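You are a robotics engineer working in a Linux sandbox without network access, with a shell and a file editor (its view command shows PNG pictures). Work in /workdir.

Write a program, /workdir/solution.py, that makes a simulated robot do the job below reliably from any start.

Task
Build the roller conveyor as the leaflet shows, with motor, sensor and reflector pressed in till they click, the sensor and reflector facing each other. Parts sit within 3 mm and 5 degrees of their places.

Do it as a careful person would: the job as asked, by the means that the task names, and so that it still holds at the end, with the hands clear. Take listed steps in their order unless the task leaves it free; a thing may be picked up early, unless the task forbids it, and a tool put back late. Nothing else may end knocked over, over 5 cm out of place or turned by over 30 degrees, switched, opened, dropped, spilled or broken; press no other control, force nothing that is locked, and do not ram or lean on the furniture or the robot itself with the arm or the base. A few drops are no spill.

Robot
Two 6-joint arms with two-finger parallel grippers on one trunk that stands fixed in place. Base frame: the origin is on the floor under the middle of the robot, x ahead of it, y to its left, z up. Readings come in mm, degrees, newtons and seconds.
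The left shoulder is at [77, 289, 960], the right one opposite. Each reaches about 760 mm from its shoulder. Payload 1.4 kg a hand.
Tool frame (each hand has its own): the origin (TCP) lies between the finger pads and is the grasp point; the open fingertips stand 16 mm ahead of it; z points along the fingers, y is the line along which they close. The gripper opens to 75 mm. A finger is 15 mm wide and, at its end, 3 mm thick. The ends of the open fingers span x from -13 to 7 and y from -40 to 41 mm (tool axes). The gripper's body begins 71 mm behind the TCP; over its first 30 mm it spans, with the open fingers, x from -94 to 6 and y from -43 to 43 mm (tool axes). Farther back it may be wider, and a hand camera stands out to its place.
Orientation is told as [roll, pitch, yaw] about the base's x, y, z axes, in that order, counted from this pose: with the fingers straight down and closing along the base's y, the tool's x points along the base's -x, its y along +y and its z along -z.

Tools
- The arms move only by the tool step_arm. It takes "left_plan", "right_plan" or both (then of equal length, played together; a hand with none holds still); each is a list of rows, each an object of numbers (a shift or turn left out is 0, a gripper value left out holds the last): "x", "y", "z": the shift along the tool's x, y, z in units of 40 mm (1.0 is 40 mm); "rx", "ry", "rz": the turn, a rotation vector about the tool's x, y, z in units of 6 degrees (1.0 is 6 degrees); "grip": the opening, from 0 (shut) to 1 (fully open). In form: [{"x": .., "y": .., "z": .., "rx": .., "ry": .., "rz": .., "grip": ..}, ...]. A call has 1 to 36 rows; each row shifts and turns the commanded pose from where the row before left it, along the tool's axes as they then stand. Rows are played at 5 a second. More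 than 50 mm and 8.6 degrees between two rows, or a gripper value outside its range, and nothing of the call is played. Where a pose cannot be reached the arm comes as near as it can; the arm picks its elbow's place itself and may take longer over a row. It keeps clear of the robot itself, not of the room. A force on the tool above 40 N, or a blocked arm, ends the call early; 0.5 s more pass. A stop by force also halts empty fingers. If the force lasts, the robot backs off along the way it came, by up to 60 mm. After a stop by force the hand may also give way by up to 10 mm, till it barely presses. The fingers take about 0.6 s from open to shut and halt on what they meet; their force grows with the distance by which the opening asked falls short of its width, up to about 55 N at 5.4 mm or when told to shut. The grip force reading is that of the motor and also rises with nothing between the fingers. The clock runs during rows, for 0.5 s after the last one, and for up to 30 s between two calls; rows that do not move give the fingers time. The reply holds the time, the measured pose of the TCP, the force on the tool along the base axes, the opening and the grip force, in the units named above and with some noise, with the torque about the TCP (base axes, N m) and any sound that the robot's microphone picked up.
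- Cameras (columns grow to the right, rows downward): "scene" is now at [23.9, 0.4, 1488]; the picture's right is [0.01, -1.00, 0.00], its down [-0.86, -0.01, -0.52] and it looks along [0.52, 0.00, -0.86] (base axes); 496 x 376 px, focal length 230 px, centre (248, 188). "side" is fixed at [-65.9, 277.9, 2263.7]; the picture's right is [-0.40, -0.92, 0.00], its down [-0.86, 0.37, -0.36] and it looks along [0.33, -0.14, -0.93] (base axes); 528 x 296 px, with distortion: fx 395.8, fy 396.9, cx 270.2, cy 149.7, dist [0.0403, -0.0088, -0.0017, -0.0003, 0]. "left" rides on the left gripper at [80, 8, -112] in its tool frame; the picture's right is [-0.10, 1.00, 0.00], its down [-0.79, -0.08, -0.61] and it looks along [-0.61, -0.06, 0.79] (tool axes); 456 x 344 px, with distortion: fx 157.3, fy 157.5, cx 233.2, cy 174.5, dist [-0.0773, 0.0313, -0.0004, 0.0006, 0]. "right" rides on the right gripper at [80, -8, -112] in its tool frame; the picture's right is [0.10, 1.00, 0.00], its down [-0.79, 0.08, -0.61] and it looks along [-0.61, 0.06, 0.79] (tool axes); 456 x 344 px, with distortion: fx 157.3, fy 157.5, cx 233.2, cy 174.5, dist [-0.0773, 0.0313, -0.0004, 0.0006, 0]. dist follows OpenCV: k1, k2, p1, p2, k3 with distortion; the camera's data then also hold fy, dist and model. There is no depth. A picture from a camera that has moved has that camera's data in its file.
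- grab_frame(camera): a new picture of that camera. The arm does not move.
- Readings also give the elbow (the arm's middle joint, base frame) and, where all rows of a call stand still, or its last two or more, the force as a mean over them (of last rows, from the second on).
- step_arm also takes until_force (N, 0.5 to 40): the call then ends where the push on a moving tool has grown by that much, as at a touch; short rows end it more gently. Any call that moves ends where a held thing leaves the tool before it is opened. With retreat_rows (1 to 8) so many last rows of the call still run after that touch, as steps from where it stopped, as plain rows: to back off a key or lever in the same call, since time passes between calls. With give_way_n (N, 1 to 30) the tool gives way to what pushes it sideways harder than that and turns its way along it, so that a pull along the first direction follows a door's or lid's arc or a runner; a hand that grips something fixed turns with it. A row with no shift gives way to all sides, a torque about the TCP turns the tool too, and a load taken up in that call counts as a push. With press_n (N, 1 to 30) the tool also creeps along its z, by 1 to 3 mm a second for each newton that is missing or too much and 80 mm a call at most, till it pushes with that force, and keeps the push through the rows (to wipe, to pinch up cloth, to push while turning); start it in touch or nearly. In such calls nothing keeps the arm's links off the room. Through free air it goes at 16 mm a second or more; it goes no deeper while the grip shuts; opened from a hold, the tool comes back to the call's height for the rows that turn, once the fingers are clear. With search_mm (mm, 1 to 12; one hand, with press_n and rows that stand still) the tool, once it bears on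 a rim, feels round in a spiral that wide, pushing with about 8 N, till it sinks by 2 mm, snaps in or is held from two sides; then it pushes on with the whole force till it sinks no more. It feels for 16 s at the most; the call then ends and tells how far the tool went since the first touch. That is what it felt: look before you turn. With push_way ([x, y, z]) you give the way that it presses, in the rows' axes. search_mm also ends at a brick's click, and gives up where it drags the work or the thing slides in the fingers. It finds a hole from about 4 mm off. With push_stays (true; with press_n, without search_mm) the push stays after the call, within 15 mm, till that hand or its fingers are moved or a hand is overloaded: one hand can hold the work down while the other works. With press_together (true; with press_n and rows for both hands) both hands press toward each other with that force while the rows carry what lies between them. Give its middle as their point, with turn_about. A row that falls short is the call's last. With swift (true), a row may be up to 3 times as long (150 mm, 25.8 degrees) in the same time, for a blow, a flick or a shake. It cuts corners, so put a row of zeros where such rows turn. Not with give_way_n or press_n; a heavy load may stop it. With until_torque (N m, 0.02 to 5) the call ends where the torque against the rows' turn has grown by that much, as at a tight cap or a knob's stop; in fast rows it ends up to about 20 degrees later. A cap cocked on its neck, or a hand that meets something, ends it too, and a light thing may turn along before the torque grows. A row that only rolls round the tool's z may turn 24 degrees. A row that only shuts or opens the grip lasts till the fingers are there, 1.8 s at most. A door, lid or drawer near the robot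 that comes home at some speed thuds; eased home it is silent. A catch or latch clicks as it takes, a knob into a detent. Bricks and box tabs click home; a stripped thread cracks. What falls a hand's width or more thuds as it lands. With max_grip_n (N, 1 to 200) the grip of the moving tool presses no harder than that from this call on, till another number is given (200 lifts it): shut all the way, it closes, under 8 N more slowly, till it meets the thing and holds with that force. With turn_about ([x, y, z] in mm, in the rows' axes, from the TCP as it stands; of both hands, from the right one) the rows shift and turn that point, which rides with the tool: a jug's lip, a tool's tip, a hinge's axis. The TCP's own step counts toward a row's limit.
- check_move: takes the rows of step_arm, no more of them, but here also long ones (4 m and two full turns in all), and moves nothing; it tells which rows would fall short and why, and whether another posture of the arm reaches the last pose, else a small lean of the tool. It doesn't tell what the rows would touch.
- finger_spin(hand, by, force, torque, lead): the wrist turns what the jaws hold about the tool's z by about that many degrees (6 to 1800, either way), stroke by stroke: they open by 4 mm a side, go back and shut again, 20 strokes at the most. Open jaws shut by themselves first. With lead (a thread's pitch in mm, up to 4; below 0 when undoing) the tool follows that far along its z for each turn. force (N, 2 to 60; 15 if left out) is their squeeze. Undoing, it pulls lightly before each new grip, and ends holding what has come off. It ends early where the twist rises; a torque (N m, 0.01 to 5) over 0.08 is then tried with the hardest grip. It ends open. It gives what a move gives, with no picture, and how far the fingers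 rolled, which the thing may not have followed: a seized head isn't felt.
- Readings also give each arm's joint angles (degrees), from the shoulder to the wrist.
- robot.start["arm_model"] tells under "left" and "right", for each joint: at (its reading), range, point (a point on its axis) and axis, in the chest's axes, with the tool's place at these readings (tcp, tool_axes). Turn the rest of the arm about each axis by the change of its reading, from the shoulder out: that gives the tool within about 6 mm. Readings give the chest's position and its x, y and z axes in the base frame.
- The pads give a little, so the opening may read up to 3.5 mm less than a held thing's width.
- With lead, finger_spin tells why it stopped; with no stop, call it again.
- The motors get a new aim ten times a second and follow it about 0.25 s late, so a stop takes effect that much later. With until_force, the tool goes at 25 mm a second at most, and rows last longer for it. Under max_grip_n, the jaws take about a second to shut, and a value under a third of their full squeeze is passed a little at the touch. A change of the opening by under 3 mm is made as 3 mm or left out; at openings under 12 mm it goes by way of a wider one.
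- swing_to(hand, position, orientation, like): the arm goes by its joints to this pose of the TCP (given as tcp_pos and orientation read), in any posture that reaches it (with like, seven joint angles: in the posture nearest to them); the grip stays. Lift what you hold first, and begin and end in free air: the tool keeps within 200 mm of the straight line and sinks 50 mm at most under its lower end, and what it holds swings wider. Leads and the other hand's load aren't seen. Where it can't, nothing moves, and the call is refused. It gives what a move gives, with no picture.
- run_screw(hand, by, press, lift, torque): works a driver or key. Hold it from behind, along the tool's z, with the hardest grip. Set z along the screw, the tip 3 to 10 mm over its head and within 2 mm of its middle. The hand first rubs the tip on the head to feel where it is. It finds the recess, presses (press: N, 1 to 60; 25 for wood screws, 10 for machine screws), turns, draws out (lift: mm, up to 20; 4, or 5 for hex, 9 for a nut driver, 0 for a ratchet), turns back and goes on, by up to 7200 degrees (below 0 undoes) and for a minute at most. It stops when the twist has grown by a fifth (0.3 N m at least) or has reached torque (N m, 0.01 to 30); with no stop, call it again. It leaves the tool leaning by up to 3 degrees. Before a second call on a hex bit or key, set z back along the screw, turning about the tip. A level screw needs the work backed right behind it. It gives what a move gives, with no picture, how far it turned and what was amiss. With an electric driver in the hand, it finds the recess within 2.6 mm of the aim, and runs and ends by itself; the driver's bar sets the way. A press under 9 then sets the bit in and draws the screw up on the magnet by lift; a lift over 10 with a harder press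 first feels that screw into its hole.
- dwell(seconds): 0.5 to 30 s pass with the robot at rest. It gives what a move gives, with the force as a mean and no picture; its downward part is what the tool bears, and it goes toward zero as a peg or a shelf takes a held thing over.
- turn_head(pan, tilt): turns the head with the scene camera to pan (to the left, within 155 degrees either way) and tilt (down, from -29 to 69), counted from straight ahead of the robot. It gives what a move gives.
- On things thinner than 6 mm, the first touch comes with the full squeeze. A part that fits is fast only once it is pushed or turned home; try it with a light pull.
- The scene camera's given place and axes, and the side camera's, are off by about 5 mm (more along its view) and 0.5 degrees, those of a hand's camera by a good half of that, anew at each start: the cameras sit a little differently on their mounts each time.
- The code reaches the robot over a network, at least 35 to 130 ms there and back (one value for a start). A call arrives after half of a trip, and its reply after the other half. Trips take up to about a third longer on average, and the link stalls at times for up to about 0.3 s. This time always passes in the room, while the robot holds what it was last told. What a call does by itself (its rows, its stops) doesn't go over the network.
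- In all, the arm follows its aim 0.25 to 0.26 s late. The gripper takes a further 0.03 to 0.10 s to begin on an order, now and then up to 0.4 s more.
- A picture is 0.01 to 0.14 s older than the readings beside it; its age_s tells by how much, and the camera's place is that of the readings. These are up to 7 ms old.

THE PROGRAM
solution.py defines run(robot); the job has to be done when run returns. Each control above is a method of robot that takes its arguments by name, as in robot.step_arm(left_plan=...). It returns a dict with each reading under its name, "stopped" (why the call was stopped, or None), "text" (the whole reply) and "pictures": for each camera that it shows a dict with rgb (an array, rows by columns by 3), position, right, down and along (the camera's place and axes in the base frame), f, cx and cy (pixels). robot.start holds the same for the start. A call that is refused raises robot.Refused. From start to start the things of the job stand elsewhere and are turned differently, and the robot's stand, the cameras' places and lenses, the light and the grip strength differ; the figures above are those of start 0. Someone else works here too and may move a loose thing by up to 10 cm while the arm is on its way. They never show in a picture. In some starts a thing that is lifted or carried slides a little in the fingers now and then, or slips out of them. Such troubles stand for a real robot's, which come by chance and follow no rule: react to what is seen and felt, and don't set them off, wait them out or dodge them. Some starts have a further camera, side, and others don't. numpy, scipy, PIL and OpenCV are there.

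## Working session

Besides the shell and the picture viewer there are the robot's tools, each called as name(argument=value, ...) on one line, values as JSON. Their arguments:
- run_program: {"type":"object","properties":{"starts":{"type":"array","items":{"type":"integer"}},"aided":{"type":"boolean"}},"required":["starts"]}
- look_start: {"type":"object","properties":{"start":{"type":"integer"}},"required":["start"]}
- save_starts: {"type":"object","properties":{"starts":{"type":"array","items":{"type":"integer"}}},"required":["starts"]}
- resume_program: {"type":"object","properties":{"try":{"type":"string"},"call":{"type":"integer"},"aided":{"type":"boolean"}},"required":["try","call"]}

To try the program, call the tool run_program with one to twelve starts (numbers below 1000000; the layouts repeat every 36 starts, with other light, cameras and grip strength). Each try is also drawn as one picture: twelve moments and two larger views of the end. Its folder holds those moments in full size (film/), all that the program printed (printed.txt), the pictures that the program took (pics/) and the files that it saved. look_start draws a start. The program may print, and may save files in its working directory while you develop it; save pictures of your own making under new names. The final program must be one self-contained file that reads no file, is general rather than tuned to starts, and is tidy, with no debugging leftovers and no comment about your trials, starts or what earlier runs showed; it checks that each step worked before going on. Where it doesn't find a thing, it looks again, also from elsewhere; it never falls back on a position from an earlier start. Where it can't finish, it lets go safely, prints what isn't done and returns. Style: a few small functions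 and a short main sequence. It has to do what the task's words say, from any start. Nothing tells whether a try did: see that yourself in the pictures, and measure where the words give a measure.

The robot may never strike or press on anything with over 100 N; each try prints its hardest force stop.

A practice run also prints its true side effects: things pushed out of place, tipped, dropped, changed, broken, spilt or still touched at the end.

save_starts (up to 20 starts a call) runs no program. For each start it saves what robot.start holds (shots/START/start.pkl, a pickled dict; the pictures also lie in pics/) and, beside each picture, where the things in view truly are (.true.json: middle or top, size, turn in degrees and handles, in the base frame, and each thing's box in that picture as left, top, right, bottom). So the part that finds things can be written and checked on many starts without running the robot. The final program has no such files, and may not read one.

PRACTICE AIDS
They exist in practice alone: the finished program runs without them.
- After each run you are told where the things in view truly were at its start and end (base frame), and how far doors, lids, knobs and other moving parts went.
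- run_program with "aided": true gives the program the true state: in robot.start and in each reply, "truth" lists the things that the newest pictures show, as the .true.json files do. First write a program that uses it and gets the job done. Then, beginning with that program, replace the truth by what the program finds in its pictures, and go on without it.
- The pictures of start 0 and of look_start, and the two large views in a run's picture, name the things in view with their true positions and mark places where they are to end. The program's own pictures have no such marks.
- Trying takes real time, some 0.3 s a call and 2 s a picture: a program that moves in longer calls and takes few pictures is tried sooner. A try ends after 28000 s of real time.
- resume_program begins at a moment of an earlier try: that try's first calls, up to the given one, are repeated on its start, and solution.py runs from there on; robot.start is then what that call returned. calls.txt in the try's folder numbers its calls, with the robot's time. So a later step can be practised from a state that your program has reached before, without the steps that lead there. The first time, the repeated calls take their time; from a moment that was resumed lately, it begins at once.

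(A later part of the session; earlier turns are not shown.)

```bash
cd /workdir; ls; wc -l src/*.py; cat src/p1_base.py src/p2_arm.py
```

```text
dev
pics
runs
shots
solution.py
src
start0
view
   68 src/p1_base.py
  166 src/p2_arm.py
  247 src/p3_shapes.py
  172 src/p4_plan.py
  141 src/p5_vision.py
  287 src/p6_hand.py
  207 src/p7_find.py
  157 src/p8_cell.py
  409 src/p9_work.py
 1854 total
"""Build the roller conveyor of the leaflet with two arms and their hand cameras."""
import contextlib
import copy
import itertools
import re
from collections import namedtuple

import cv2
import numpy as np
from numpy.linalg import inv, norm

cv2.setNumThreads(1)

TABLE = 740.0
DOWN = np.diag([-1.0, 1.0, -1.0, 1.0])     # tool axes with the fingers straight down


class Trouble(Exception):
    """A step did not work."""


# ---------------------------------------------------------------- poses (4 x 4, mm and degrees)

def shift(x=0.0, y=0.0, z=0.0):
    x, y, z = np.broadcast_arrays(x, y, z)
    T = np.tile(np.eye(4), x.shape + (1, 1))
    T[..., :3, 3] = np.stack([x, y, z], -1)
    return T


def turn(axis, degrees):
    a = np.radians(degrees)
    i, j = ('xyz'.index(axis) + 1) % 3, ('xyz'.index(axis) + 2) % 3
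    T = np.tile(np.eye(4), np.shape(a) + (1, 1))
    T[..., i, i] = T[..., j, j] = np.cos(a)
    T[..., j, i], T[..., i, j] = np.sin(a), -np.sin(a)
    return T


def flat(x, y, z, yaw):
    return shift(x, y, z) @ turn('z', yaw)


def twist(v):
    """The pose of a small motion: shift in mm, rotation vector in radians."""
    T = shift(*v[:3])
    T[:3, :3] = cv2.Rodrigues(np.array(v[3:], float))[0]
    return T


def untwist(T):
    return np.r_[T[:3, 3], cv2.Rodrigues(np.ascontiguousarray(T[:3, :3]))[0].ravel()]


def apply(T, points):
    return points @ np.swapaxes(T[..., :3, :3], -1, -2) + T[..., None, :3, 3]


def yaw_of(T):
    return np.degrees(np.arctan2(T[..., 1, 0], T[..., 0, 0]))


def gap(A, B):
    """How far apart two poses are, in mm and in degrees."""
    d = untwist(inv(A) @ B)
    return norm(d[:3]), np.degrees(norm(d[3:]))


# ---------------------------------------------------------------- the arms

class Chain:
    """Kinematics of one arm. Joints count alike for both arms, from the upright reference posture."""

    REFERENCE = np.array([0, 0, 90, 90, 90, 0.0])
    USED = [0, 1, 3, 4, 5, 6]

    def __init__(self, start, side):
        model = start['arm_model'][side]
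        points, axes = (np.array(model[k], float)[self.USED] for k in ('point', 'axis'))
        points += start['chest position']
        tcp = np.add(model['tcp'], start['chest position'])
        for i, angle in enumerate(self.REFERENCE - np.array(model['at'])[self.USED]):
            R = cv2.Rodrigues(axes[i] * np.radians(angle))[0]
            tcp = R @ (tcp - points[i]) + points[i]
            points[i + 1:] = (points[i + 1:] - points[i]) @ R.T + points[i]
            axes[i + 1:] = axes[i + 1:] @ R.T
        self.sign = np.sign(axes.sum(1))
        self.base = np.r_[points[0, :2], points[1, 2]]
        self.place = shift(*self.base)
        wrist = np.r_[points[3, :2], points[4, 2]]
        self.links = np.diff([self.base, points[1], points[2], points[3], wrist, tcp], axis=0) * [1, 0, 1]
        self.low, self.high = np.sort(self.joints(np.array(model['range']).T), axis=0)

    def joints(self, reading):
        return (np.array(reading)[..., self.USED] - self.REFERENCE) * self.sign

    def frames(self, q):
        """The frames of the six joints and of the tool."""
        q = np.asarray(q, float)
        T, out = self.place, []
        for i, (axis, link) in enumerate(zip('zyyyxz', [np.zeros(3), *self.links[:4], np.zeros(3)])):
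            T = T @ shift(*link) @ turn(axis, q[..., i])
            out.append(T)
        return np.stack(out + [T @ shift(*self.links[4]) @ DOWN], -3)

    def pose(self, q):
        return self.frames(q)[..., 6, :, :]

    def solve(self, T):
        """Joint angles for tool poses, NaN where the arm is too short."""
        W = inv(self.place) @ T @ DOWN @ shift(*-self.links[4])
        x, y, z = np.moveaxis(W[..., :3, 3], -1, 0)
        heading = np.arctan2(y, x)
        M = turn('z', -np.degrees(heading)) @ W
        pitch = np.arctan2(M[..., 0, 2], M[..., 2, 2])
        r = np.hypot(x, y) - self.links[0, 0] - self.links[3, 2] * np.sin(pitch)
        z = z - self.links[3, 2] * np.cos(pitch)
        a, b = norm(self.links[1]), norm(self.links[2])
        with np.errstate(invalid='ignore'):
            bend = np.arccos((r * r + z * z - a * a - b * b) / (2 * a * b))
        shoulder = np.arctan2(r, z) - np.arctan2(b * np.sin(bend), a + b * np.cos(bend))
        elbow = bend - np.arctan2(self.links[2, 0], self.links[2, 2])
        return np.degrees(np.stack([heading, shoulder, elbow, pitch - shoulder - elbow,
                                    -np.arcsin(np.clip(M[..., 1, 2], -1, 1)),
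                                    np.arctan2(M[..., 1, 0], M[..., 1, 1])], -1))

    def levers(self, q, point):
        """Rows of [motion of the point in mm, axis] for a radian of each joint."""
        F = self.frames(q)[..., :6, :, :]
        axes = np.stack([F[..., i, :3, k] for i, k in enumerate([2, 1, 1, 1, 0, 2])], -2)
        return np.concatenate([np.cross(axes, np.asarray(point)[..., None, :] - F[..., :3, 3]), axes], -1)


STIFFNESS = np.array([80, 80, 80, 10, 10, 10]) * 1000.0      # N mm per radian
PLAY = np.array([0.17, 0, 0, 0, 0, 0])                       # degrees that a motor turns either way before its link follows


def paced(path, top=8.0):
    """Joint vectors along a path, one a row, that gather speed and lose it gently."""
    path = np.array(path)
    way = np.r_[0, np.cumsum(np.abs(np.diff(path, axis=0) * [1, 1, 1, 1.3, 1.3, 0.9]).max(1) + 1e-9)]
    steps = [0.5]
    while 2 * sum(steps) < way[-1]:
        steps.append(min(steps[-1] + 1.3, top))
    marks = np.cumsum(steps + steps[::-1] if way[-1] > 0.6 else [1])
    return list(np.array([np.interp(marks * way[-1] / marks[-1], way, joint) for joint in path.T]).T)


class Drive:
    """Moves one arm's joints, as they are read. Friction makes each joint trail its aim by a band."""

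    def __init__(self, robot, side):
        self.robot, self.side = robot, side
        self.model = Chain(robot.start, side)
        self.q = self.reading = self.aim = self.model.joints(robot.start[side + '_joint angles'])
        self.read(robot.start)
        self.bias = np.zeros(6)      # the middle of the band, from the reading
        self.clicked = False

    def read(self, reply):
        roll, pitch, yaw = reply[self.side + '_orientation']
        T = shift(*reply[self.side + '_tcp_pos']) @ turn('z', yaw) @ turn('y', pitch) @ turn('x', roll) @ DOWN
        rough, fine = self.model.joints(reply[self.side + '_joint angles']), self.model.solve(T)
        self.accept(fine if np.abs(fine - rough).max() < 0.3 else rough)
        self.width = reply[self.side + '_grip_width']

    def accept(self, reading):
        self.reading, self.q = reading, np.clip(self.q, reading - PLAY, reading + PLAY)

    @property
    def band(self):
        reach = norm(self.model.frames(self.q)[3, :2, 3] - self.model.base[:2])
        return np.array([0.47, np.interp(reach, (270, 490), (0.95, 1.5)), 0.7, 0.62, 0.6, 0.5])

    def grip(self, opening):
        self.play([self.aim] * 2, opening)

    def relax(self):
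        """Stop pushing."""
        self.play(np.linspace(self.aim, self.q + self.bias, 3)[1:])

    def bend(self, force, point):
        """How far the joints' springs bend when a point that rides with the tool pushes with this force."""
        return np.degrees(self.model.levers(self.q, apply(self.model.pose(self.q), point[None])[0])[:, :3] @ force / STIFFNESS)

    def push(self, *bends):
        """Press on what the tool touches, by aiming each joint beyond its place."""
        aims = self.q + self.bias + bends + np.clip(3 * np.array(bends), -self.band, self.band)
        self.play([*np.linspace(self.aim, aims[0], 5)[1:], *aims, aims[-1]])

    def swing(self, q):
        """Go to these joints through free air; afterwards the aim is known exactly."""
        T = self.model.pose(q) @ DOWN
        angles = np.degrees([np.arctan2(T[2, 1], T[2, 2]), -np.arcsin(T[2, 0]), np.arctan2(T[1, 0], T[0, 0])])
        self.read(self.robot.swing_to(hand=self.side, position=T[:3, 3].tolist(), orientation=angles.tolist()))
        self.aim, self.bias = q, np.zeros(6)

    def play(self, aims, opening=None):
        """Send the aim through these joint vectors, one row each or more where a step is too long."""
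        rows, last = [], self.aim
        for aim in np.clip(aims, self.model.low + 1, self.model.high - 1):
            poses = self.model.pose(np.linspace(last, aim, 9))
            mm, degrees = 8 * np.max([gap(A, B) for A, B in zip(poses, poses[1:])], 0)
            count = int(max(mm / 45, degrees / 8, np.abs(aim - last).max() / 9)) + 1
            rows += list(np.linspace(last, aim, count + 1)[1:])
            last = aim
        for first in range(0, len(rows), 36):
            part = np.array([self.aim] + rows[first:first + 36])
            poses = self.model.pose(part)
            steps = [untwist(T) / np.repeat([40, np.radians(6)], 3) for T in inv(poses[:-1]) @ poses[1:]]
            plan = [dict(zip(('x', 'y', 'z', 'rx', 'ry', 'rz'), s.tolist())) for s in steps]
            if opening is not None:
                plan[0]['grip'] = float(opening) / 75
            reply = self.robot.step_arm(**{self.side + '_plan': plan})
            self.read(reply)
            self.aim = part[-1]
            self.clicked |= bool(re.search('heard:.*(snap|click)', reply['text']))
            trace(self, part, reply)  #dbg
            if reply['stopped'] or 'out of reach' in reply['text']:
                self.aim, self.bias = self.reading, np.zeros(6)
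                raise Trouble(f'the {self.side} arm was held up')

    def follow(self, path, opening=None, bend=None):
        """Lead the joints along a path, each aim ahead of its joint by the band. In free air, learn where that lies."""
        band, before, last, lead, aims = self.band, self.q, self.q, np.zeros(6), []
        for q in path:
            goes = np.abs(q - last) > [0.03, 0.04, 0.04, 0.06, 0.06, 0.08]
            lead, last = np.where(goes, np.sign(q - last) * band, lead), np.where(goes, q, last)
            aims.append(last + lead + self.bias + (0 if bend is None else bend))
        self.play(aims + aims[-1:], opening)
        if bend is None:
            ahead = self.aim - self.q
            went = ((self.q - before) * lead > 0) & (np.abs(self.q - before) > 0.1) & (np.abs(lead) >= band)
            self.bias = np.clip(self.bias + 0.4 * went * (ahead - lead - self.bias), ahead - 1.4 * band, ahead + 1.4 * band)
```

```bash
cd /workdir; cat src/p3_shapes.py src/p4_plan.py
```

```text
# ---------------------------------------------------------------- shapes of the things

class Solid:
    """A convex polygon drawn out along an axis."""

    def __init__(self, colour, polygon, low, high, axis=2, smooth=False):
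        polygon = np.array(polygon, np.float32)
        polygon = polygon if cv2.contourArea(polygon, True) > 0 else polygon[::-1]
        e = np.eye(3)[axis]
        ring = polygon @ np.eye(3)[[(axis + 1) % 3, (axis + 2) % 3]]
        A, B = ring + low * e, ring + high * e
        N = np.cross(np.roll(ring, -1, 0) - ring, e)
        N /= norm(N, axis=1)[:, None]
        self.colour, self.corners, self.axis = colour, np.r_[A, B], e
        self.planes = np.r_[np.c_[N, (N * A).sum(1)], [np.r_[e, high], np.r_[-e, -low]]]
        self.edges = []      # two ends, the normals of the two faces, whether it shows only as an outline
        for i in range(len(N)):
            self.edges += [(A[i - 1], A[i], N[i - 1], -e, False), (B[i - 1], B[i], N[i - 1], e, False),
                           (A[i], B[i], N[i - 1], N[i], smooth)]

    def holds(self, points, slack=0.0):
        return (points @ self.planes[:, :3].T - self.planes[:, 3]).max(1) < slack

    def patches(self, step):
        """Rows of [point, normal, area] spread over the faces."""
        for plane in self.planes:
            n = plane[:3]
            u = np.roll(self.axis, 1) if abs(n @ self.axis) > 0.5 else self.axis
            axes = np.array([u, np.cross(n, u)])
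            face = self.corners[np.abs(self.corners @ n - plane[3]) < 1e-3] @ axes.T
            size = np.ptp(face, axis=0)
            counts = np.ceil(size / step).astype(int)
            cells = (np.array(list(np.ndindex(*counts))) + 0.5) * size / counts + face.min(0)
            for point in cells @ axes + n * plane[3]:
                if self.holds(point[None], 1e-3)[0]:
                    yield np.r_[point, n, (size / counts).prod()]


def box(colour, x, y, z):
    """Each extent is a pair of bounds or a half width."""
    (x0, x1), (y0, y1) = [(-v, v) if np.isscalar(v) else v for v in (x, y)]
    return Solid(colour, [(x0, y0), (x1, y0), (x1, y1), (x0, y1)], *z)


def circle(a, b, radius, count):
    t = np.arange(count) * 2 * np.pi / count
    return np.c_[np.cos(t), np.sin(t)] * radius * (1 + (np.pi / count) ** 2 / 4) + (a, b)


def rod(colour, a, b, radius, low, high, axis=2, count=8):
    return Solid(colour, circle(a, b, radius, count), low, high, axis, smooth=True)


def socket(colour, x, y, outer, wall, z):
    (x0, x1), (y0, y1) = (x - outer[0], x + outer[0]), (y - outer[1], y + outer[1])
    return ([box(colour, (x0, x1), span, z) for span in ((y0, y0 + wall), (y1 - wall, y1))]
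            + [box(colour, span, (y0 + wall, y1 - wall), z) for span in ((x0, x0 + wall), (x1 - wall, x1))])


def hole(x, y, z, radius):
    """The edges round a hole in a level face."""
    points, up = np.c_[circle(x, y, radius, 10), np.full(10, z)], np.array([0, 0, 1.0])
    return [(points[i - 1], points[i], up, up, False) for i in range(10)]


class Shape:
    """Points along the edges and on the faces of some solids, to be compared with pictures."""

    def __init__(self, solids, marks=(), step=5.0):
        self.solids = solids
        self.corners = np.concatenate([s.corners for s in solids])
        self.middle = (self.corners.min(0) + self.corners.max(0)) / 2
        self.radius = norm(self.corners - self.middle, axis=1).max()
        rows = []
        for a, b, n1, n2, smooth in [e for s in solids for e in s.edges] + list(marks):
            length = norm(b - a)
            count = max(1, round(length / step))
            rows += [np.r_[a + (b - a) * (k + 0.5) / count, (b - a) / length, n1, n2, smooth, length / count]
                     for k in range(count)]
        rows = np.array(rows)
        P, t, n1, n2 = (rows[:, i:i + 3] for i in (0, 3, 6, 9))
        bend = (n1 * n2).sum(1)[:, None]
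        across = [(m * bend - n) / np.sqrt(np.maximum(1 - bend ** 2, 1e-9)) for m, n in ((n1, n2), (n2, n1))]
        first, second = self.holds(P + 0.05 * (n1 + across[0])), self.holds(P + 0.05 * (n2 + across[1]))
        ahead = self.holds(P + 0.05 * (n1 + n2))
        keep = (~first & ~second & ~ahead) | ((first ^ second) & ahead & (rows[:, 12] == 0))
        self.points, self.tangents, self.normals = P[keep], t[keep], np.stack([n1, n2])[:, keep]
        self.smooth, self.lengths, self.drawn = rows[keep, 12] > 0, rows[keep, 13], bend[keep, 0] > 0.999
        faces = [(row, s.colour) for s in solids for row in s.patches(step if step < 4 else 2 * step)]
        faces = [(row, colour) for row, colour in faces if not self.holds(row[None, :3] + 0.05 * row[3:6])[0]]
        self.patches, self.colours = np.array([f[0] for f in faces]), np.array([f[1] for f in faces])

    def holds(self, points):
        return np.any([s.holds(points) for s in self.solids], 0)

    def hides(self, eye, points, grow=-0.08):
        """Which points the solids hide from the eye, all in the shape's frame."""
        hidden = np.zeros(len(points), bool)
        for solid in self.solids:
            N, d = solid.planes[:, :3], solid.planes[:, 3:] + grow
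            here, there = N @ points.T - d, (N @ eye)[:, None] - d
            t = here / (here - there + 1e-12)
            enter = np.where(here > 0, np.where(there > 0, 2, t), 0).max(0)
            hidden |= enter < np.where((here <= 0) & (there > 0), t, 1).min(0)
        return hidden


def bed_shape():
    solids = [box('slate', 140, 105, (-7.5, 0))]
    solids += [rod('steel', x, y, 2.5, 0, 12.6) for x in (-80, 80) for y in (-61, 61)]
    solids += socket('red', 40, 88, (10.5, 10.5), 3, (0, 12.2)) + socket('blue', 40, -88, (10.5, 10.5), 3, (0, 12.2))
    return Shape(solids + socket('steel', -80, 0, (17.6, 23.7), 2.4, (0, 4.6)))


def frame_shape():
    cuts = [(-106, 2.4)] + [(x, 3.4) for x in SLOTS] + [(106, 2.4)]
    ends = [-120] + [x + s * w for x, w in cuts for s in (-1, 1)] + [120]
    teeth = [Solid('steel', [(42.7, a), (55.1, a), (58.3, a + 2), (58.3, b - 2), (55.1, b), (42.7, b)], -3, 3, axis=1)
             for a, b in zip(ends[::2], ends[1::2])]
    pins = [rod('steel', x, 0, 2.5, 58.3, 69.7) for x in (-60, 60)]
    return Shape([box('steel', 120, 3, (0, 42.7)), box('steel', 120, (3, 26), (0, 5))] + teeth + pins,
                 hole(-80, 15, 5, 3.6) + hole(80, 15, 5, 3.6))


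def roller_shape(colour):
    return Shape([rod(colour, 0, 0, 11, -40.5, 40.5, axis=0, count=16)]
                 + [rod('steel', 0, 0, 2.5, *span, axis=0) for span in ((-52, -40.5), (40.5, 52))], step=4)


def motor_shape():
    return Shape([box('black', 20, 14, (0, 30)), box('steel', 11, 14.1, (8.6, 30.1)),
                  rod('orange', 0, 21, 13, 25, 37, axis=0, count=16)], step=3)


def post_shape(*head):
    return Shape([box('steel', 7, 7, (0, 10)), box('steel', 12, 12, (10, 14)), box('steel', 7, 7, (14, 74)), *head], step=3)


def leaflet_shape():
    face = np.array([(0, 0), (265, 135), (264, 137), (-1, 2)])
    return Shape([Solid('paper', face, -210, 210, axis=1)], step=12)


def grasps(width, points, pitches, spins=(0, 180), facing=np.eye(4)):
    """Tool poses on a part, with the pads' middle at these (x, z), each with its width and its cost."""
    return [(facing @ shift(x, 0, z) @ turn('z', spin) @ turn('y', pitch) @ DOWN @ shift(z=-PAD), width,
             extra + (min(abs(pitch), 45) / 30) ** 2)
            for x, z, extra in points for spin in spins for pitch in pitches]


def give(leans, skews=(0,), lean_cost=1.0):
    """Leans and skews of the hand which a part follows as the fingers shut, cheapest first, with their cost."""
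    return sorted([(lean, skew, lean_cost * (lean / 12) ** 2 + (skew / 12) ** 2 + bool(lean or skew))
                   for lean in leans for skew in skews], key=lambda option: option[2])


def tipped(degrees, half_width):
    """A part's pose on one of its long bottom edges, from which it falls flat, and the cost of that."""
    edge = shift(y=-np.sign(degrees) * half_width)
    return edge @ turn('x', degrees) @ inv(edge), (degrees / 15) ** 2


class Kind:
    """What all things of one sort share. Parts lie along their x; posts face along it."""

    def __init__(self, name, shape, bulk, grips=(), slack=give([0]), rests=(np.eye(4),), tips=(), half_turn=False):
        self.name, self.shape, self.slack, self.rests, self.half_turn = name, shape, slack, rests, half_turn
        self.tips = [(np.eye(4), 0), *tips]
        self.twins = [np.eye(4)] + [turn('z', 180)] * (not half_turn)      # turns after which it looks much the same
        self.marking = ()                        # the light and the dark colour that tell these apart
        self.bulk = np.array(bulk, float)        # rounded boxes: middle, half size, radius
        self.balls = np.c_[shape.points[::4], np.zeros(len(shape.points[::4]))]
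        self.grips, self.widths, self.costs = [np.array(v) for v in zip(*grips)] or [None] * 3


MOUNT_POSE = shift(z=820)
PAD = 8.0                                        # the pads' middle lies this far ahead of the TCP
SLOTS = [-80, -40, 0, 40, 80]
PITCHES = [-50, -42, -34, -26, -18, -9, 0, 12, 24, 34]
ALL_ROUND = range(-180, 180, 9)
LEANS, SKEWS = [0, -10, 10, -20, 20, -30, 30], [0, -15, 15, -30, 30]
STEEP_PITCHES = [-66, -58] + PITCHES + [44]
POST_BULK = [(0, 0, 37, 7, 7, 37, 0), (0, 0, 12, 12, 12, 2, 0)]

BED = Kind('bed', bed_shape(), [(0, 0, -15, 140, 105, 15, 0), (40, 88, 6, 10.5, 10.5, 6, 0),
                                (40, -88, 6, 10.5, 10.5, 6, 0), (-80, 0, 2, 17.6, 23.7, 2.6, 0)]
           + [(x, y, 6, 0, 0, 6, 2.5) for x in (-80, 80) for y in (-61, 61)], rests=[shift(z=11.3)])
LEAFLET = Kind('leaflet', leaflet_shape(), [(100 + z / 4, 0, z + 13, 100 - z / 4, 212, 14, 0) for z in range(0, 260, 27)])
MOUNT = Kind('mount', Shape([box('black', 160, 430, (0, 70))], step=60), [(0, 0, 35, 165, 430, 38, 0)])
CRADLE = Kind('cradle', Shape([box('wood', 115, 35, (0, 9))], step=7), [(0, 0, 6, 115, 35, 6.5, 0)], half_turn=True)
STAND = Kind('stand', Shape([box('wood', 60, 25, (0, 8))]), [(0, 0, 4, 60, 25, 4, 0), (0, 0, 9, 44, 12, 9, 0)],
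             half_turn=True)
FRAME = Kind('side frame', frame_shape(),
             [(0, 0, 29.5, 120, 3, 29.5, 0), (0, 14.5, 2.5, 120, 11.5, 2.5, 0)]
             + [(x, 0, 63, 0, 0, 4.5, 2.5) for x in (-60, 60)],
             grasps(6, [(x, 40, (x / 40) ** 2) for x in (0, -20, 20, -55, 55, -95, 95)], PITCHES), give(LEANS, SKEWS))
RAIL = Kind('guide rail', Shape([box('yellow', 95, 7, (0, 16))], hole(-60, 0, 16, 3) + hole(60, 0, 16, 3)),
            [(0, 0, 8, 95, 7, 8, 0)],
            grasps(14, [(x, 11, (x / 30) ** 2) for x in (0, -30, 30, -70, 70)], PITCHES),
            give(LEANS, SKEWS), half_turn=True)
ROLLER, DRIVE_ROLLER = (
    Kind(name, roller_shape(colour), [(0, 0, 0, 34, 0, 0, 11), (0, 0, 0, 50, 0, 0, 2.5)],
         grasps(22, [(x, z, (x / 15) ** 2 + (z / 3) ** 2) for x in (0, -25, 25) for z in (0, 2.5, 4.5)], PITCHES),
         give(LEANS, SKEWS + [-45, 45], 0.5), [shift(z=11)], [tipped(a, 0) for a in (-20, 20)], True)
    for name, colour in (('steel roller', 'steel'), ('drive roller', 'green')))
STOP = Kind('end stop', Shape([box('red', 56, 1.8, (14, 59.8)), box('red', 41.4, 7, (0, 14)),
                               box('black', 30, 5.5, (42, 60))], step=4),
            [(0, 0, 37, 56, 2, 23, 0), (0, 0, 7, 41.5, 7, 7, 0), (0, 0, 51, 30, 5.5, 9, 0)],
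            grasps(11, [(x, 50, (x / 15) ** 2) for x in (0, -18, 18)], PITCHES), give(LEANS, SKEWS), half_turn=True)
MOTOR = Kind('motor', motor_shape(), [(0, 0, 15, 20, 14, 15, 0), (31, 0, 21, 3, 8, 8, 4)],
             grasps(28, [(0, 20, 0)], STEEP_PITCHES)
             + grasps(57, [(0, 0, 1)], ALL_ROUND, facing=flat(8.5, 0, 19, 90))
             + [g for s in (-90, 90) for g in grasps(30, [(0, 3, 0)], STEEP_PITCHES, facing=shift(z=15) @ turn('x', s))],
             give(LEANS[:5], SKEWS), [np.eye(4), shift(z=31.7) @ turn('y', -5.1) @ turn('x', 180)]
             + [shift(z=14) @ turn('x', s) for s in (-90, 90)],
             [tipped(a, 14) for a in (-25, -12, 12, 25)])
SENSOR = Kind('sensor', post_shape(box('blue', 13, 10, (74, 104)), box('paper', (-9.3, 0.5), 2.9, (104, 104.2)),
                                   Solid('paper', [(0.5, -7.7), (11.4, 0), (0.5, 7.7)], 104, 104.2)),
              POST_BULK + [(1, 0, 89, 14, 10, 15, 0)],
              grasps(20, [(0, 88, 0)], STEEP_PITCHES) + grasps(14, [(0, 55, 1)], STEEP_PITCHES[:4], (0, 90, 180, 270))
              + grasps(27, [(0.5, 92, 1)], STEEP_PITCHES, (90, 270)), give([0, -6, 6]))
REFLECTOR = Kind('reflector', post_shape(box('black', 5, 14, (74, 104)), box('red', (5, 7), 13, (75, 103))),
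                 POST_BULK + [(1, 0, 89, 6, 14, 15, 0)],
                 grasps(28, [(0, 88, 0.5)], STEEP_PITCHES) + grasps(14, [(0, 55, 1)], STEEP_PITCHES[:4], (0, 90, 180, 270))
                 + grasps(12, [(1, 88, 0)], STEEP_PITCHES, (90, 270)), give([0, -6, 6]))
LEAFLET.twins, MOTOR.twins = [np.eye(4)], [shift(z=15) @ turn('x', a) @ shift(z=-15) for a in (0, 90, 180, 270)]
MOTOR.marking, SENSOR.marking, REFLECTOR.marking = ('steel', 'black'), ('paper', 'blue'), ('red', 'black')


class Thing:
    def __init__(self, kind, pose):
        self.kind, self.pose = kind, pose
        self.fitted = False
        self.sure = kind in (BED, LEAFLET, MOUNT)      # others have to be seen from near by first
        self.votes = 0.0         # for each of its twins, from close views
        self.failed = []         # grasps that did not work on it

    @property
    def middle(self):
        return apply(self.pose, self.kind.shape.middle[None])[0]

    def spots(self, count=12):
        """Some points spread over the thing."""
        points = self.kind.shape.points
        return apply(self.pose, points[np.linspace(0, len(points) - 1, count).astype(int)])


# ---------------------------------------------------------------- where a hand can go

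FINGER = [(14.5, -7, 3), (8, -12, 4.3), (0, -16, 5.7), (-11, -24, 7.7), (-23, -35, 12.5), (-36, -49, 18), (-48, -72, 23)]
SWEPT = 6.0                                      # room, in mm, that the bulky parts of an arm keep


def finger_balls(opening):
    """Balls [x, y, z, radius] that fill the fingers; FINGER holds their z, back edge and thickness."""
    balls = np.array([(x, side, z, thick / 2) for z, back, thick in FINGER for side in (-1, 1)
                      for x in np.linspace(back + thick / 2, 5.5 - thick / 2, int((5 - back) / max(thick, 7)) + 2)])
    balls = np.tile(balls, np.shape(opening) + (1, 1))
    balls[..., 1] *= np.expand_dims(opening, -1) / 2 + balls[..., 3]
    return balls


BODY_BALLS = np.array([(x, y, z, 13) for x in range(-84, 0, 20) for y in (-32, -11, 11, 32) for z in (-68, -92)]
                      + [(80, 0, -112, 20), (55, 0, -120, 14), (30, 0, -120, 14), (-44, 0, -130, 45)], float)
BULKY = 7 + len(BODY_BALLS)                      # so many of an arm's balls are not its fingers'


def moved(T, balls):
    centres = apply(T, balls[..., :3])
    return np.concatenate([centres, np.broadcast_to(balls[..., 3:], centres.shape[:-1] + (1,))], -1)


def arm_balls(chain, q, opening):
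    """Balls that fill the arm from the elbow to the fingertips."""
    F = chain.frames(q)
    links = [moved(F[..., 2, :, :], np.array([(x, 0, 60.0, 45) for x in range(60, 250, 45)])),
             moved(F[..., 4, :, :], np.array([(0, 0, 0.0, 42), (45, 0, 0, 38)])), moved(F[..., 6, :, :], BODY_BALLS)]
    links = np.concatenate(links, -2) + [0, 0, 0, SWEPT]
    return np.concatenate([links, moved(F[..., 6, :, :], finger_balls(opening))], -2)


def clearance(balls, things, floor=TABLE):
    """The least gap from each set of balls to the table and these things, if it is under 60 mm."""
    P, r = balls[..., :3].reshape(-1, 3), balls[..., 3].ravel()
    gaps = np.minimum(P[:, 2] - floor - r, 60)
    for thing in things:
        local, bulk = apply(inv(thing.pose), P), thing.kind.bulk
        reach = (np.abs(bulk[:, :3]) + bulk[:, 3:6] + bulk[:, 6:]).max(0)
        near = np.flatnonzero((np.abs(local) - reach).max(1) - r < gaps)
        for box in bulk:
            d = np.abs(local[near] - box[:3]) - box[3:6]
            gaps[near] = np.minimum(gaps[near], norm(np.maximum(d, 0), axis=1) + np.minimum(d.max(1), 0) - box[6] - r[near])
    return gaps.reshape(balls.shape[:-1]).min(-1)


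def screened(eyes, points, things):
    """The share of these points that the things' bulk hides from each eye."""
    hidden = np.zeros((len(eyes), len(points)), bool)
    for thing in things:
        a, b = apply(inv(thing.pose), eyes)[:, None], apply(inv(thing.pose), points)
        for box in thing.kind.bulk:
            t = np.array([(box[:3] + side * (box[3:6] + 0.8 * box[6]) - a) / (b - a + 1e-9) for side in (-1, 1)])
            hidden |= np.maximum(t.min(0).max(-1), 0) < np.minimum(t.max(0).min(-1), 0.98)
    return hidden.mean(1)


def off_mount(arm, q, openings):
    """The gap to the robot's mount by the robot's own reckoning. It refuses moves within about 10 mm."""
    return clearance(arm_balls(arm.model, arm.as_read(q), openings)[:, :BULKY], [Thing(MOUNT, MOUNT_POSE)], 0)


def strain(chain, q):
    """Grows as joints come near their limits or the arm gets straight; infinite beyond."""
    low = np.maximum(chain.low + 5, [-100, -35, -66, -180, -70, -180])
    room = np.minimum(q - low, np.minimum(chain.high - 5, [100, 100, 80, 0, 70, 180]) - q)
    cost = np.maximum(1 - room / 18, 0) ** 2 @ [4, 4, 10, 4, 4, 4] + (q[..., 5] / 120) ** 2 / 2
    return np.where((room > 0).all(-1), cost, np.inf)


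def effort(arm, poses, openings, things, safety=0.8):
    """The cost of having the tool at these poses: strain, and nearness to things."""
    q = arm.chain.solve(poses).reshape(-1, 6)
    openings = np.broadcast_to(openings, poses.shape[:-2]).ravel()
    cost = strain(arm.chain, q)
    reached = np.flatnonzero(np.isfinite(cost))
    shaky = [t for t in things if t.kind in (FRAME, STOP, SENSOR, REFLECTOR) and not t.fitted]
    for some in np.split(reached, range(500, len(reached), 500)):
        balls = arm_balls(arm.chain, q[some], openings[some])
        gaps = clearance(balls, things)
        cost[some] += np.where(gaps > safety, 3 * np.maximum(1 - (gaps - safety) / 4.2, 0) ** 2, np.inf)
        some, bulky = some[gaps > safety], balls[gaps > safety, :BULKY]
        cost[some] += 12 * np.maximum(1 - clearance(np.hstack([bulky, bulky + [0, 0, 25, 0]]), shaky, 0) / 22, 0) ** 2
        some = some[(bulky[..., 0] - bulky[..., 3]).min(1) < 220]
        cost[some] += 14 * np.maximum(1 - off_mount(arm, q[some], openings[some]) / 22, 0) ** 2
    return cost.reshape(poses.shape[:-2])


# ---------------------------------------------------------------- which grasp takes a part to its place

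REGRASP = 6.0                                    # the cost of setting a part down again

Take = namedtuple('Take', 'cost arm grasp tool opening')


def opened(width, margin):
    return np.minimum(width + 2 * margin, 75)


def best_take(arms, part, after, things):
    """The cheapest way to grasp the part, given what each arm and grasp will cost afterwards."""
    kind, best = part.kind, Take(np.inf, arms[0], 0, None, None)
    exact = part.pose @ kind.grips
    pads = exact @ shift(z=PAD)
    about = flat(*pads[:, :3, 3].T, np.degrees(np.arctan2(pads[:, 0, 1], -pads[:, 1, 1])))
    drawbacks = kind.costs + 8 * screened((exact @ shift(80, 0, -112))[:, :3, 3], part.spots(), things)
    np.add.at(drawbacks, part.failed, 3)
    for lean, skew, extra in kind.slack:
        tools = about @ turn('z', skew) @ turn('x', lean) @ inv(about) @ exact
        for (arm, later), (margin, penalty) in itertools.product(zip(arms, after), ((10, 0), (5, 1))):
            cost = later + drawbacks + extra + penalty
            worth = np.flatnonzero(cost < best.cost)
            wide = opened(kind.widths[worth], margin + abs(skew) / 3 + abs(lean) / 5)
            cost = cost[worth] + effort(arm, tools[worth], wide, things + [part])
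            if (cost < best.cost).any():
                i = cost.argmin()
                best = Take(cost[i], arm, worth[i], tools[worth[i]], wide[i])
    return best


def put_costs(arms, kind, places, things):
    """The cost of letting go at each of these poses of the part, by place, arm and grasp."""
    return np.stack([effort(arm, places[:, None] @ kind.grips, opened(kind.widths, 4), things) for arm in arms], 1)


def free_places(part, things, rim):
    """Poses in which the part could be set down: in each strip of the table, where there is most room."""
    spots = np.moveaxis(np.mgrid[250:521:15, -450:450:15], 0, -1).reshape(-1, 6, 10, 2).swapaxes(0, 1).reshape(6, -1, 2)
    inside = np.apply_along_axis(lambda spot: cv2.pointPolygonTest(np.float32(rim[:, :2]), spot.tolist(), True), -1, spots)
    room = clearance(np.dstack([spots, 0 * inside + TABLE + 10, 0 * inside + 30])[:, :, None], things, 0)
    worth = np.where(inside > 35 + part.kind.shape.radius * 0.7, room + np.minimum(inside, 100) / 5, -np.inf)
    spots = [strip[i] for strip, i, top in zip(spots, (worth - norm(spots - (360, 0), axis=2) / 10).argmax(1), worth.max(1)) if top > 0]
    rests = [r for r in part.kind.rests if r[2, 2] > 0.9 or r[2, 2] > part.pose[2, 2] - 0.5 and norm(r[2, :3] - part.pose[2, :3]) < 1.7]
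    places = np.reshape([flat(*spot, TABLE, yaw) @ rest for spot in spots for rest in rests for yaw in range(0, 360, 30)], (-1, 4, 4))
    return places[clearance(moved(places, part.kind.balls), things, 0) > 12]


class Plan:
    """What it costs to bring a part to one of its seats, from each way of holding it."""

    def __init__(self, cell, part, seats, entry):
        self.arms, self.things, self.rim = cell.arms, cell.besides(part), cell.rim
        self.part, self.seats, self.entry = part, seats, entry
        grips, openings = part.kind.grips, opened(part.kind.widths, 4)
        self.seated = np.array([self.seating(arm, grips, openings).min(0) for arm in self.arms])

    def seating(self, arm, tools, openings, safety=0.8):
        """The cost of putting the part in, by seat and grasp."""
        poses = self.seats[:, None] @ tools
        above = arm.chain.solve(shift(z=self.entry) @ poses)
        return effort(arm, poses, openings, self.things, safety) + strain(arm.chain, above) / 2

    def detours(self):
        """Poses for letting go over the table, the cost of going on from each, and the cost of that way by grasp."""
        kind, spots = self.part.kind, free_places(self.part, self.things, self.rim)
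        again = put_costs(self.arms, kind, spots, self.things) + kind.costs + REGRASP
        places = np.concatenate([spots @ tip for tip, _ in kind.tips])
        extra = np.repeat([cost for _, cost in kind.tips], len(spots))
        puts, held = put_costs(self.arms, kind, places, self.things), np.inf
        for _ in range(3):
            onward = np.tile((again + np.minimum(held, self.seated)).min((1, 2)), len(kind.tips)) + extra
            held = (puts + onward[:, None, None]).min(0, initial=np.inf)
        return places, onward, held

    def take(self):
        """The grasp to begin with: one that also suits a seat, or else one that leads there by way of the table."""
        take = best_take(self.arms, self.part, self.seated, self.things)
        if take.cost > REGRASP + 3:
            take = best_take(self.arms, self.part, np.minimum(self.seated, self.detours()[2]), self.things)
        return take
```

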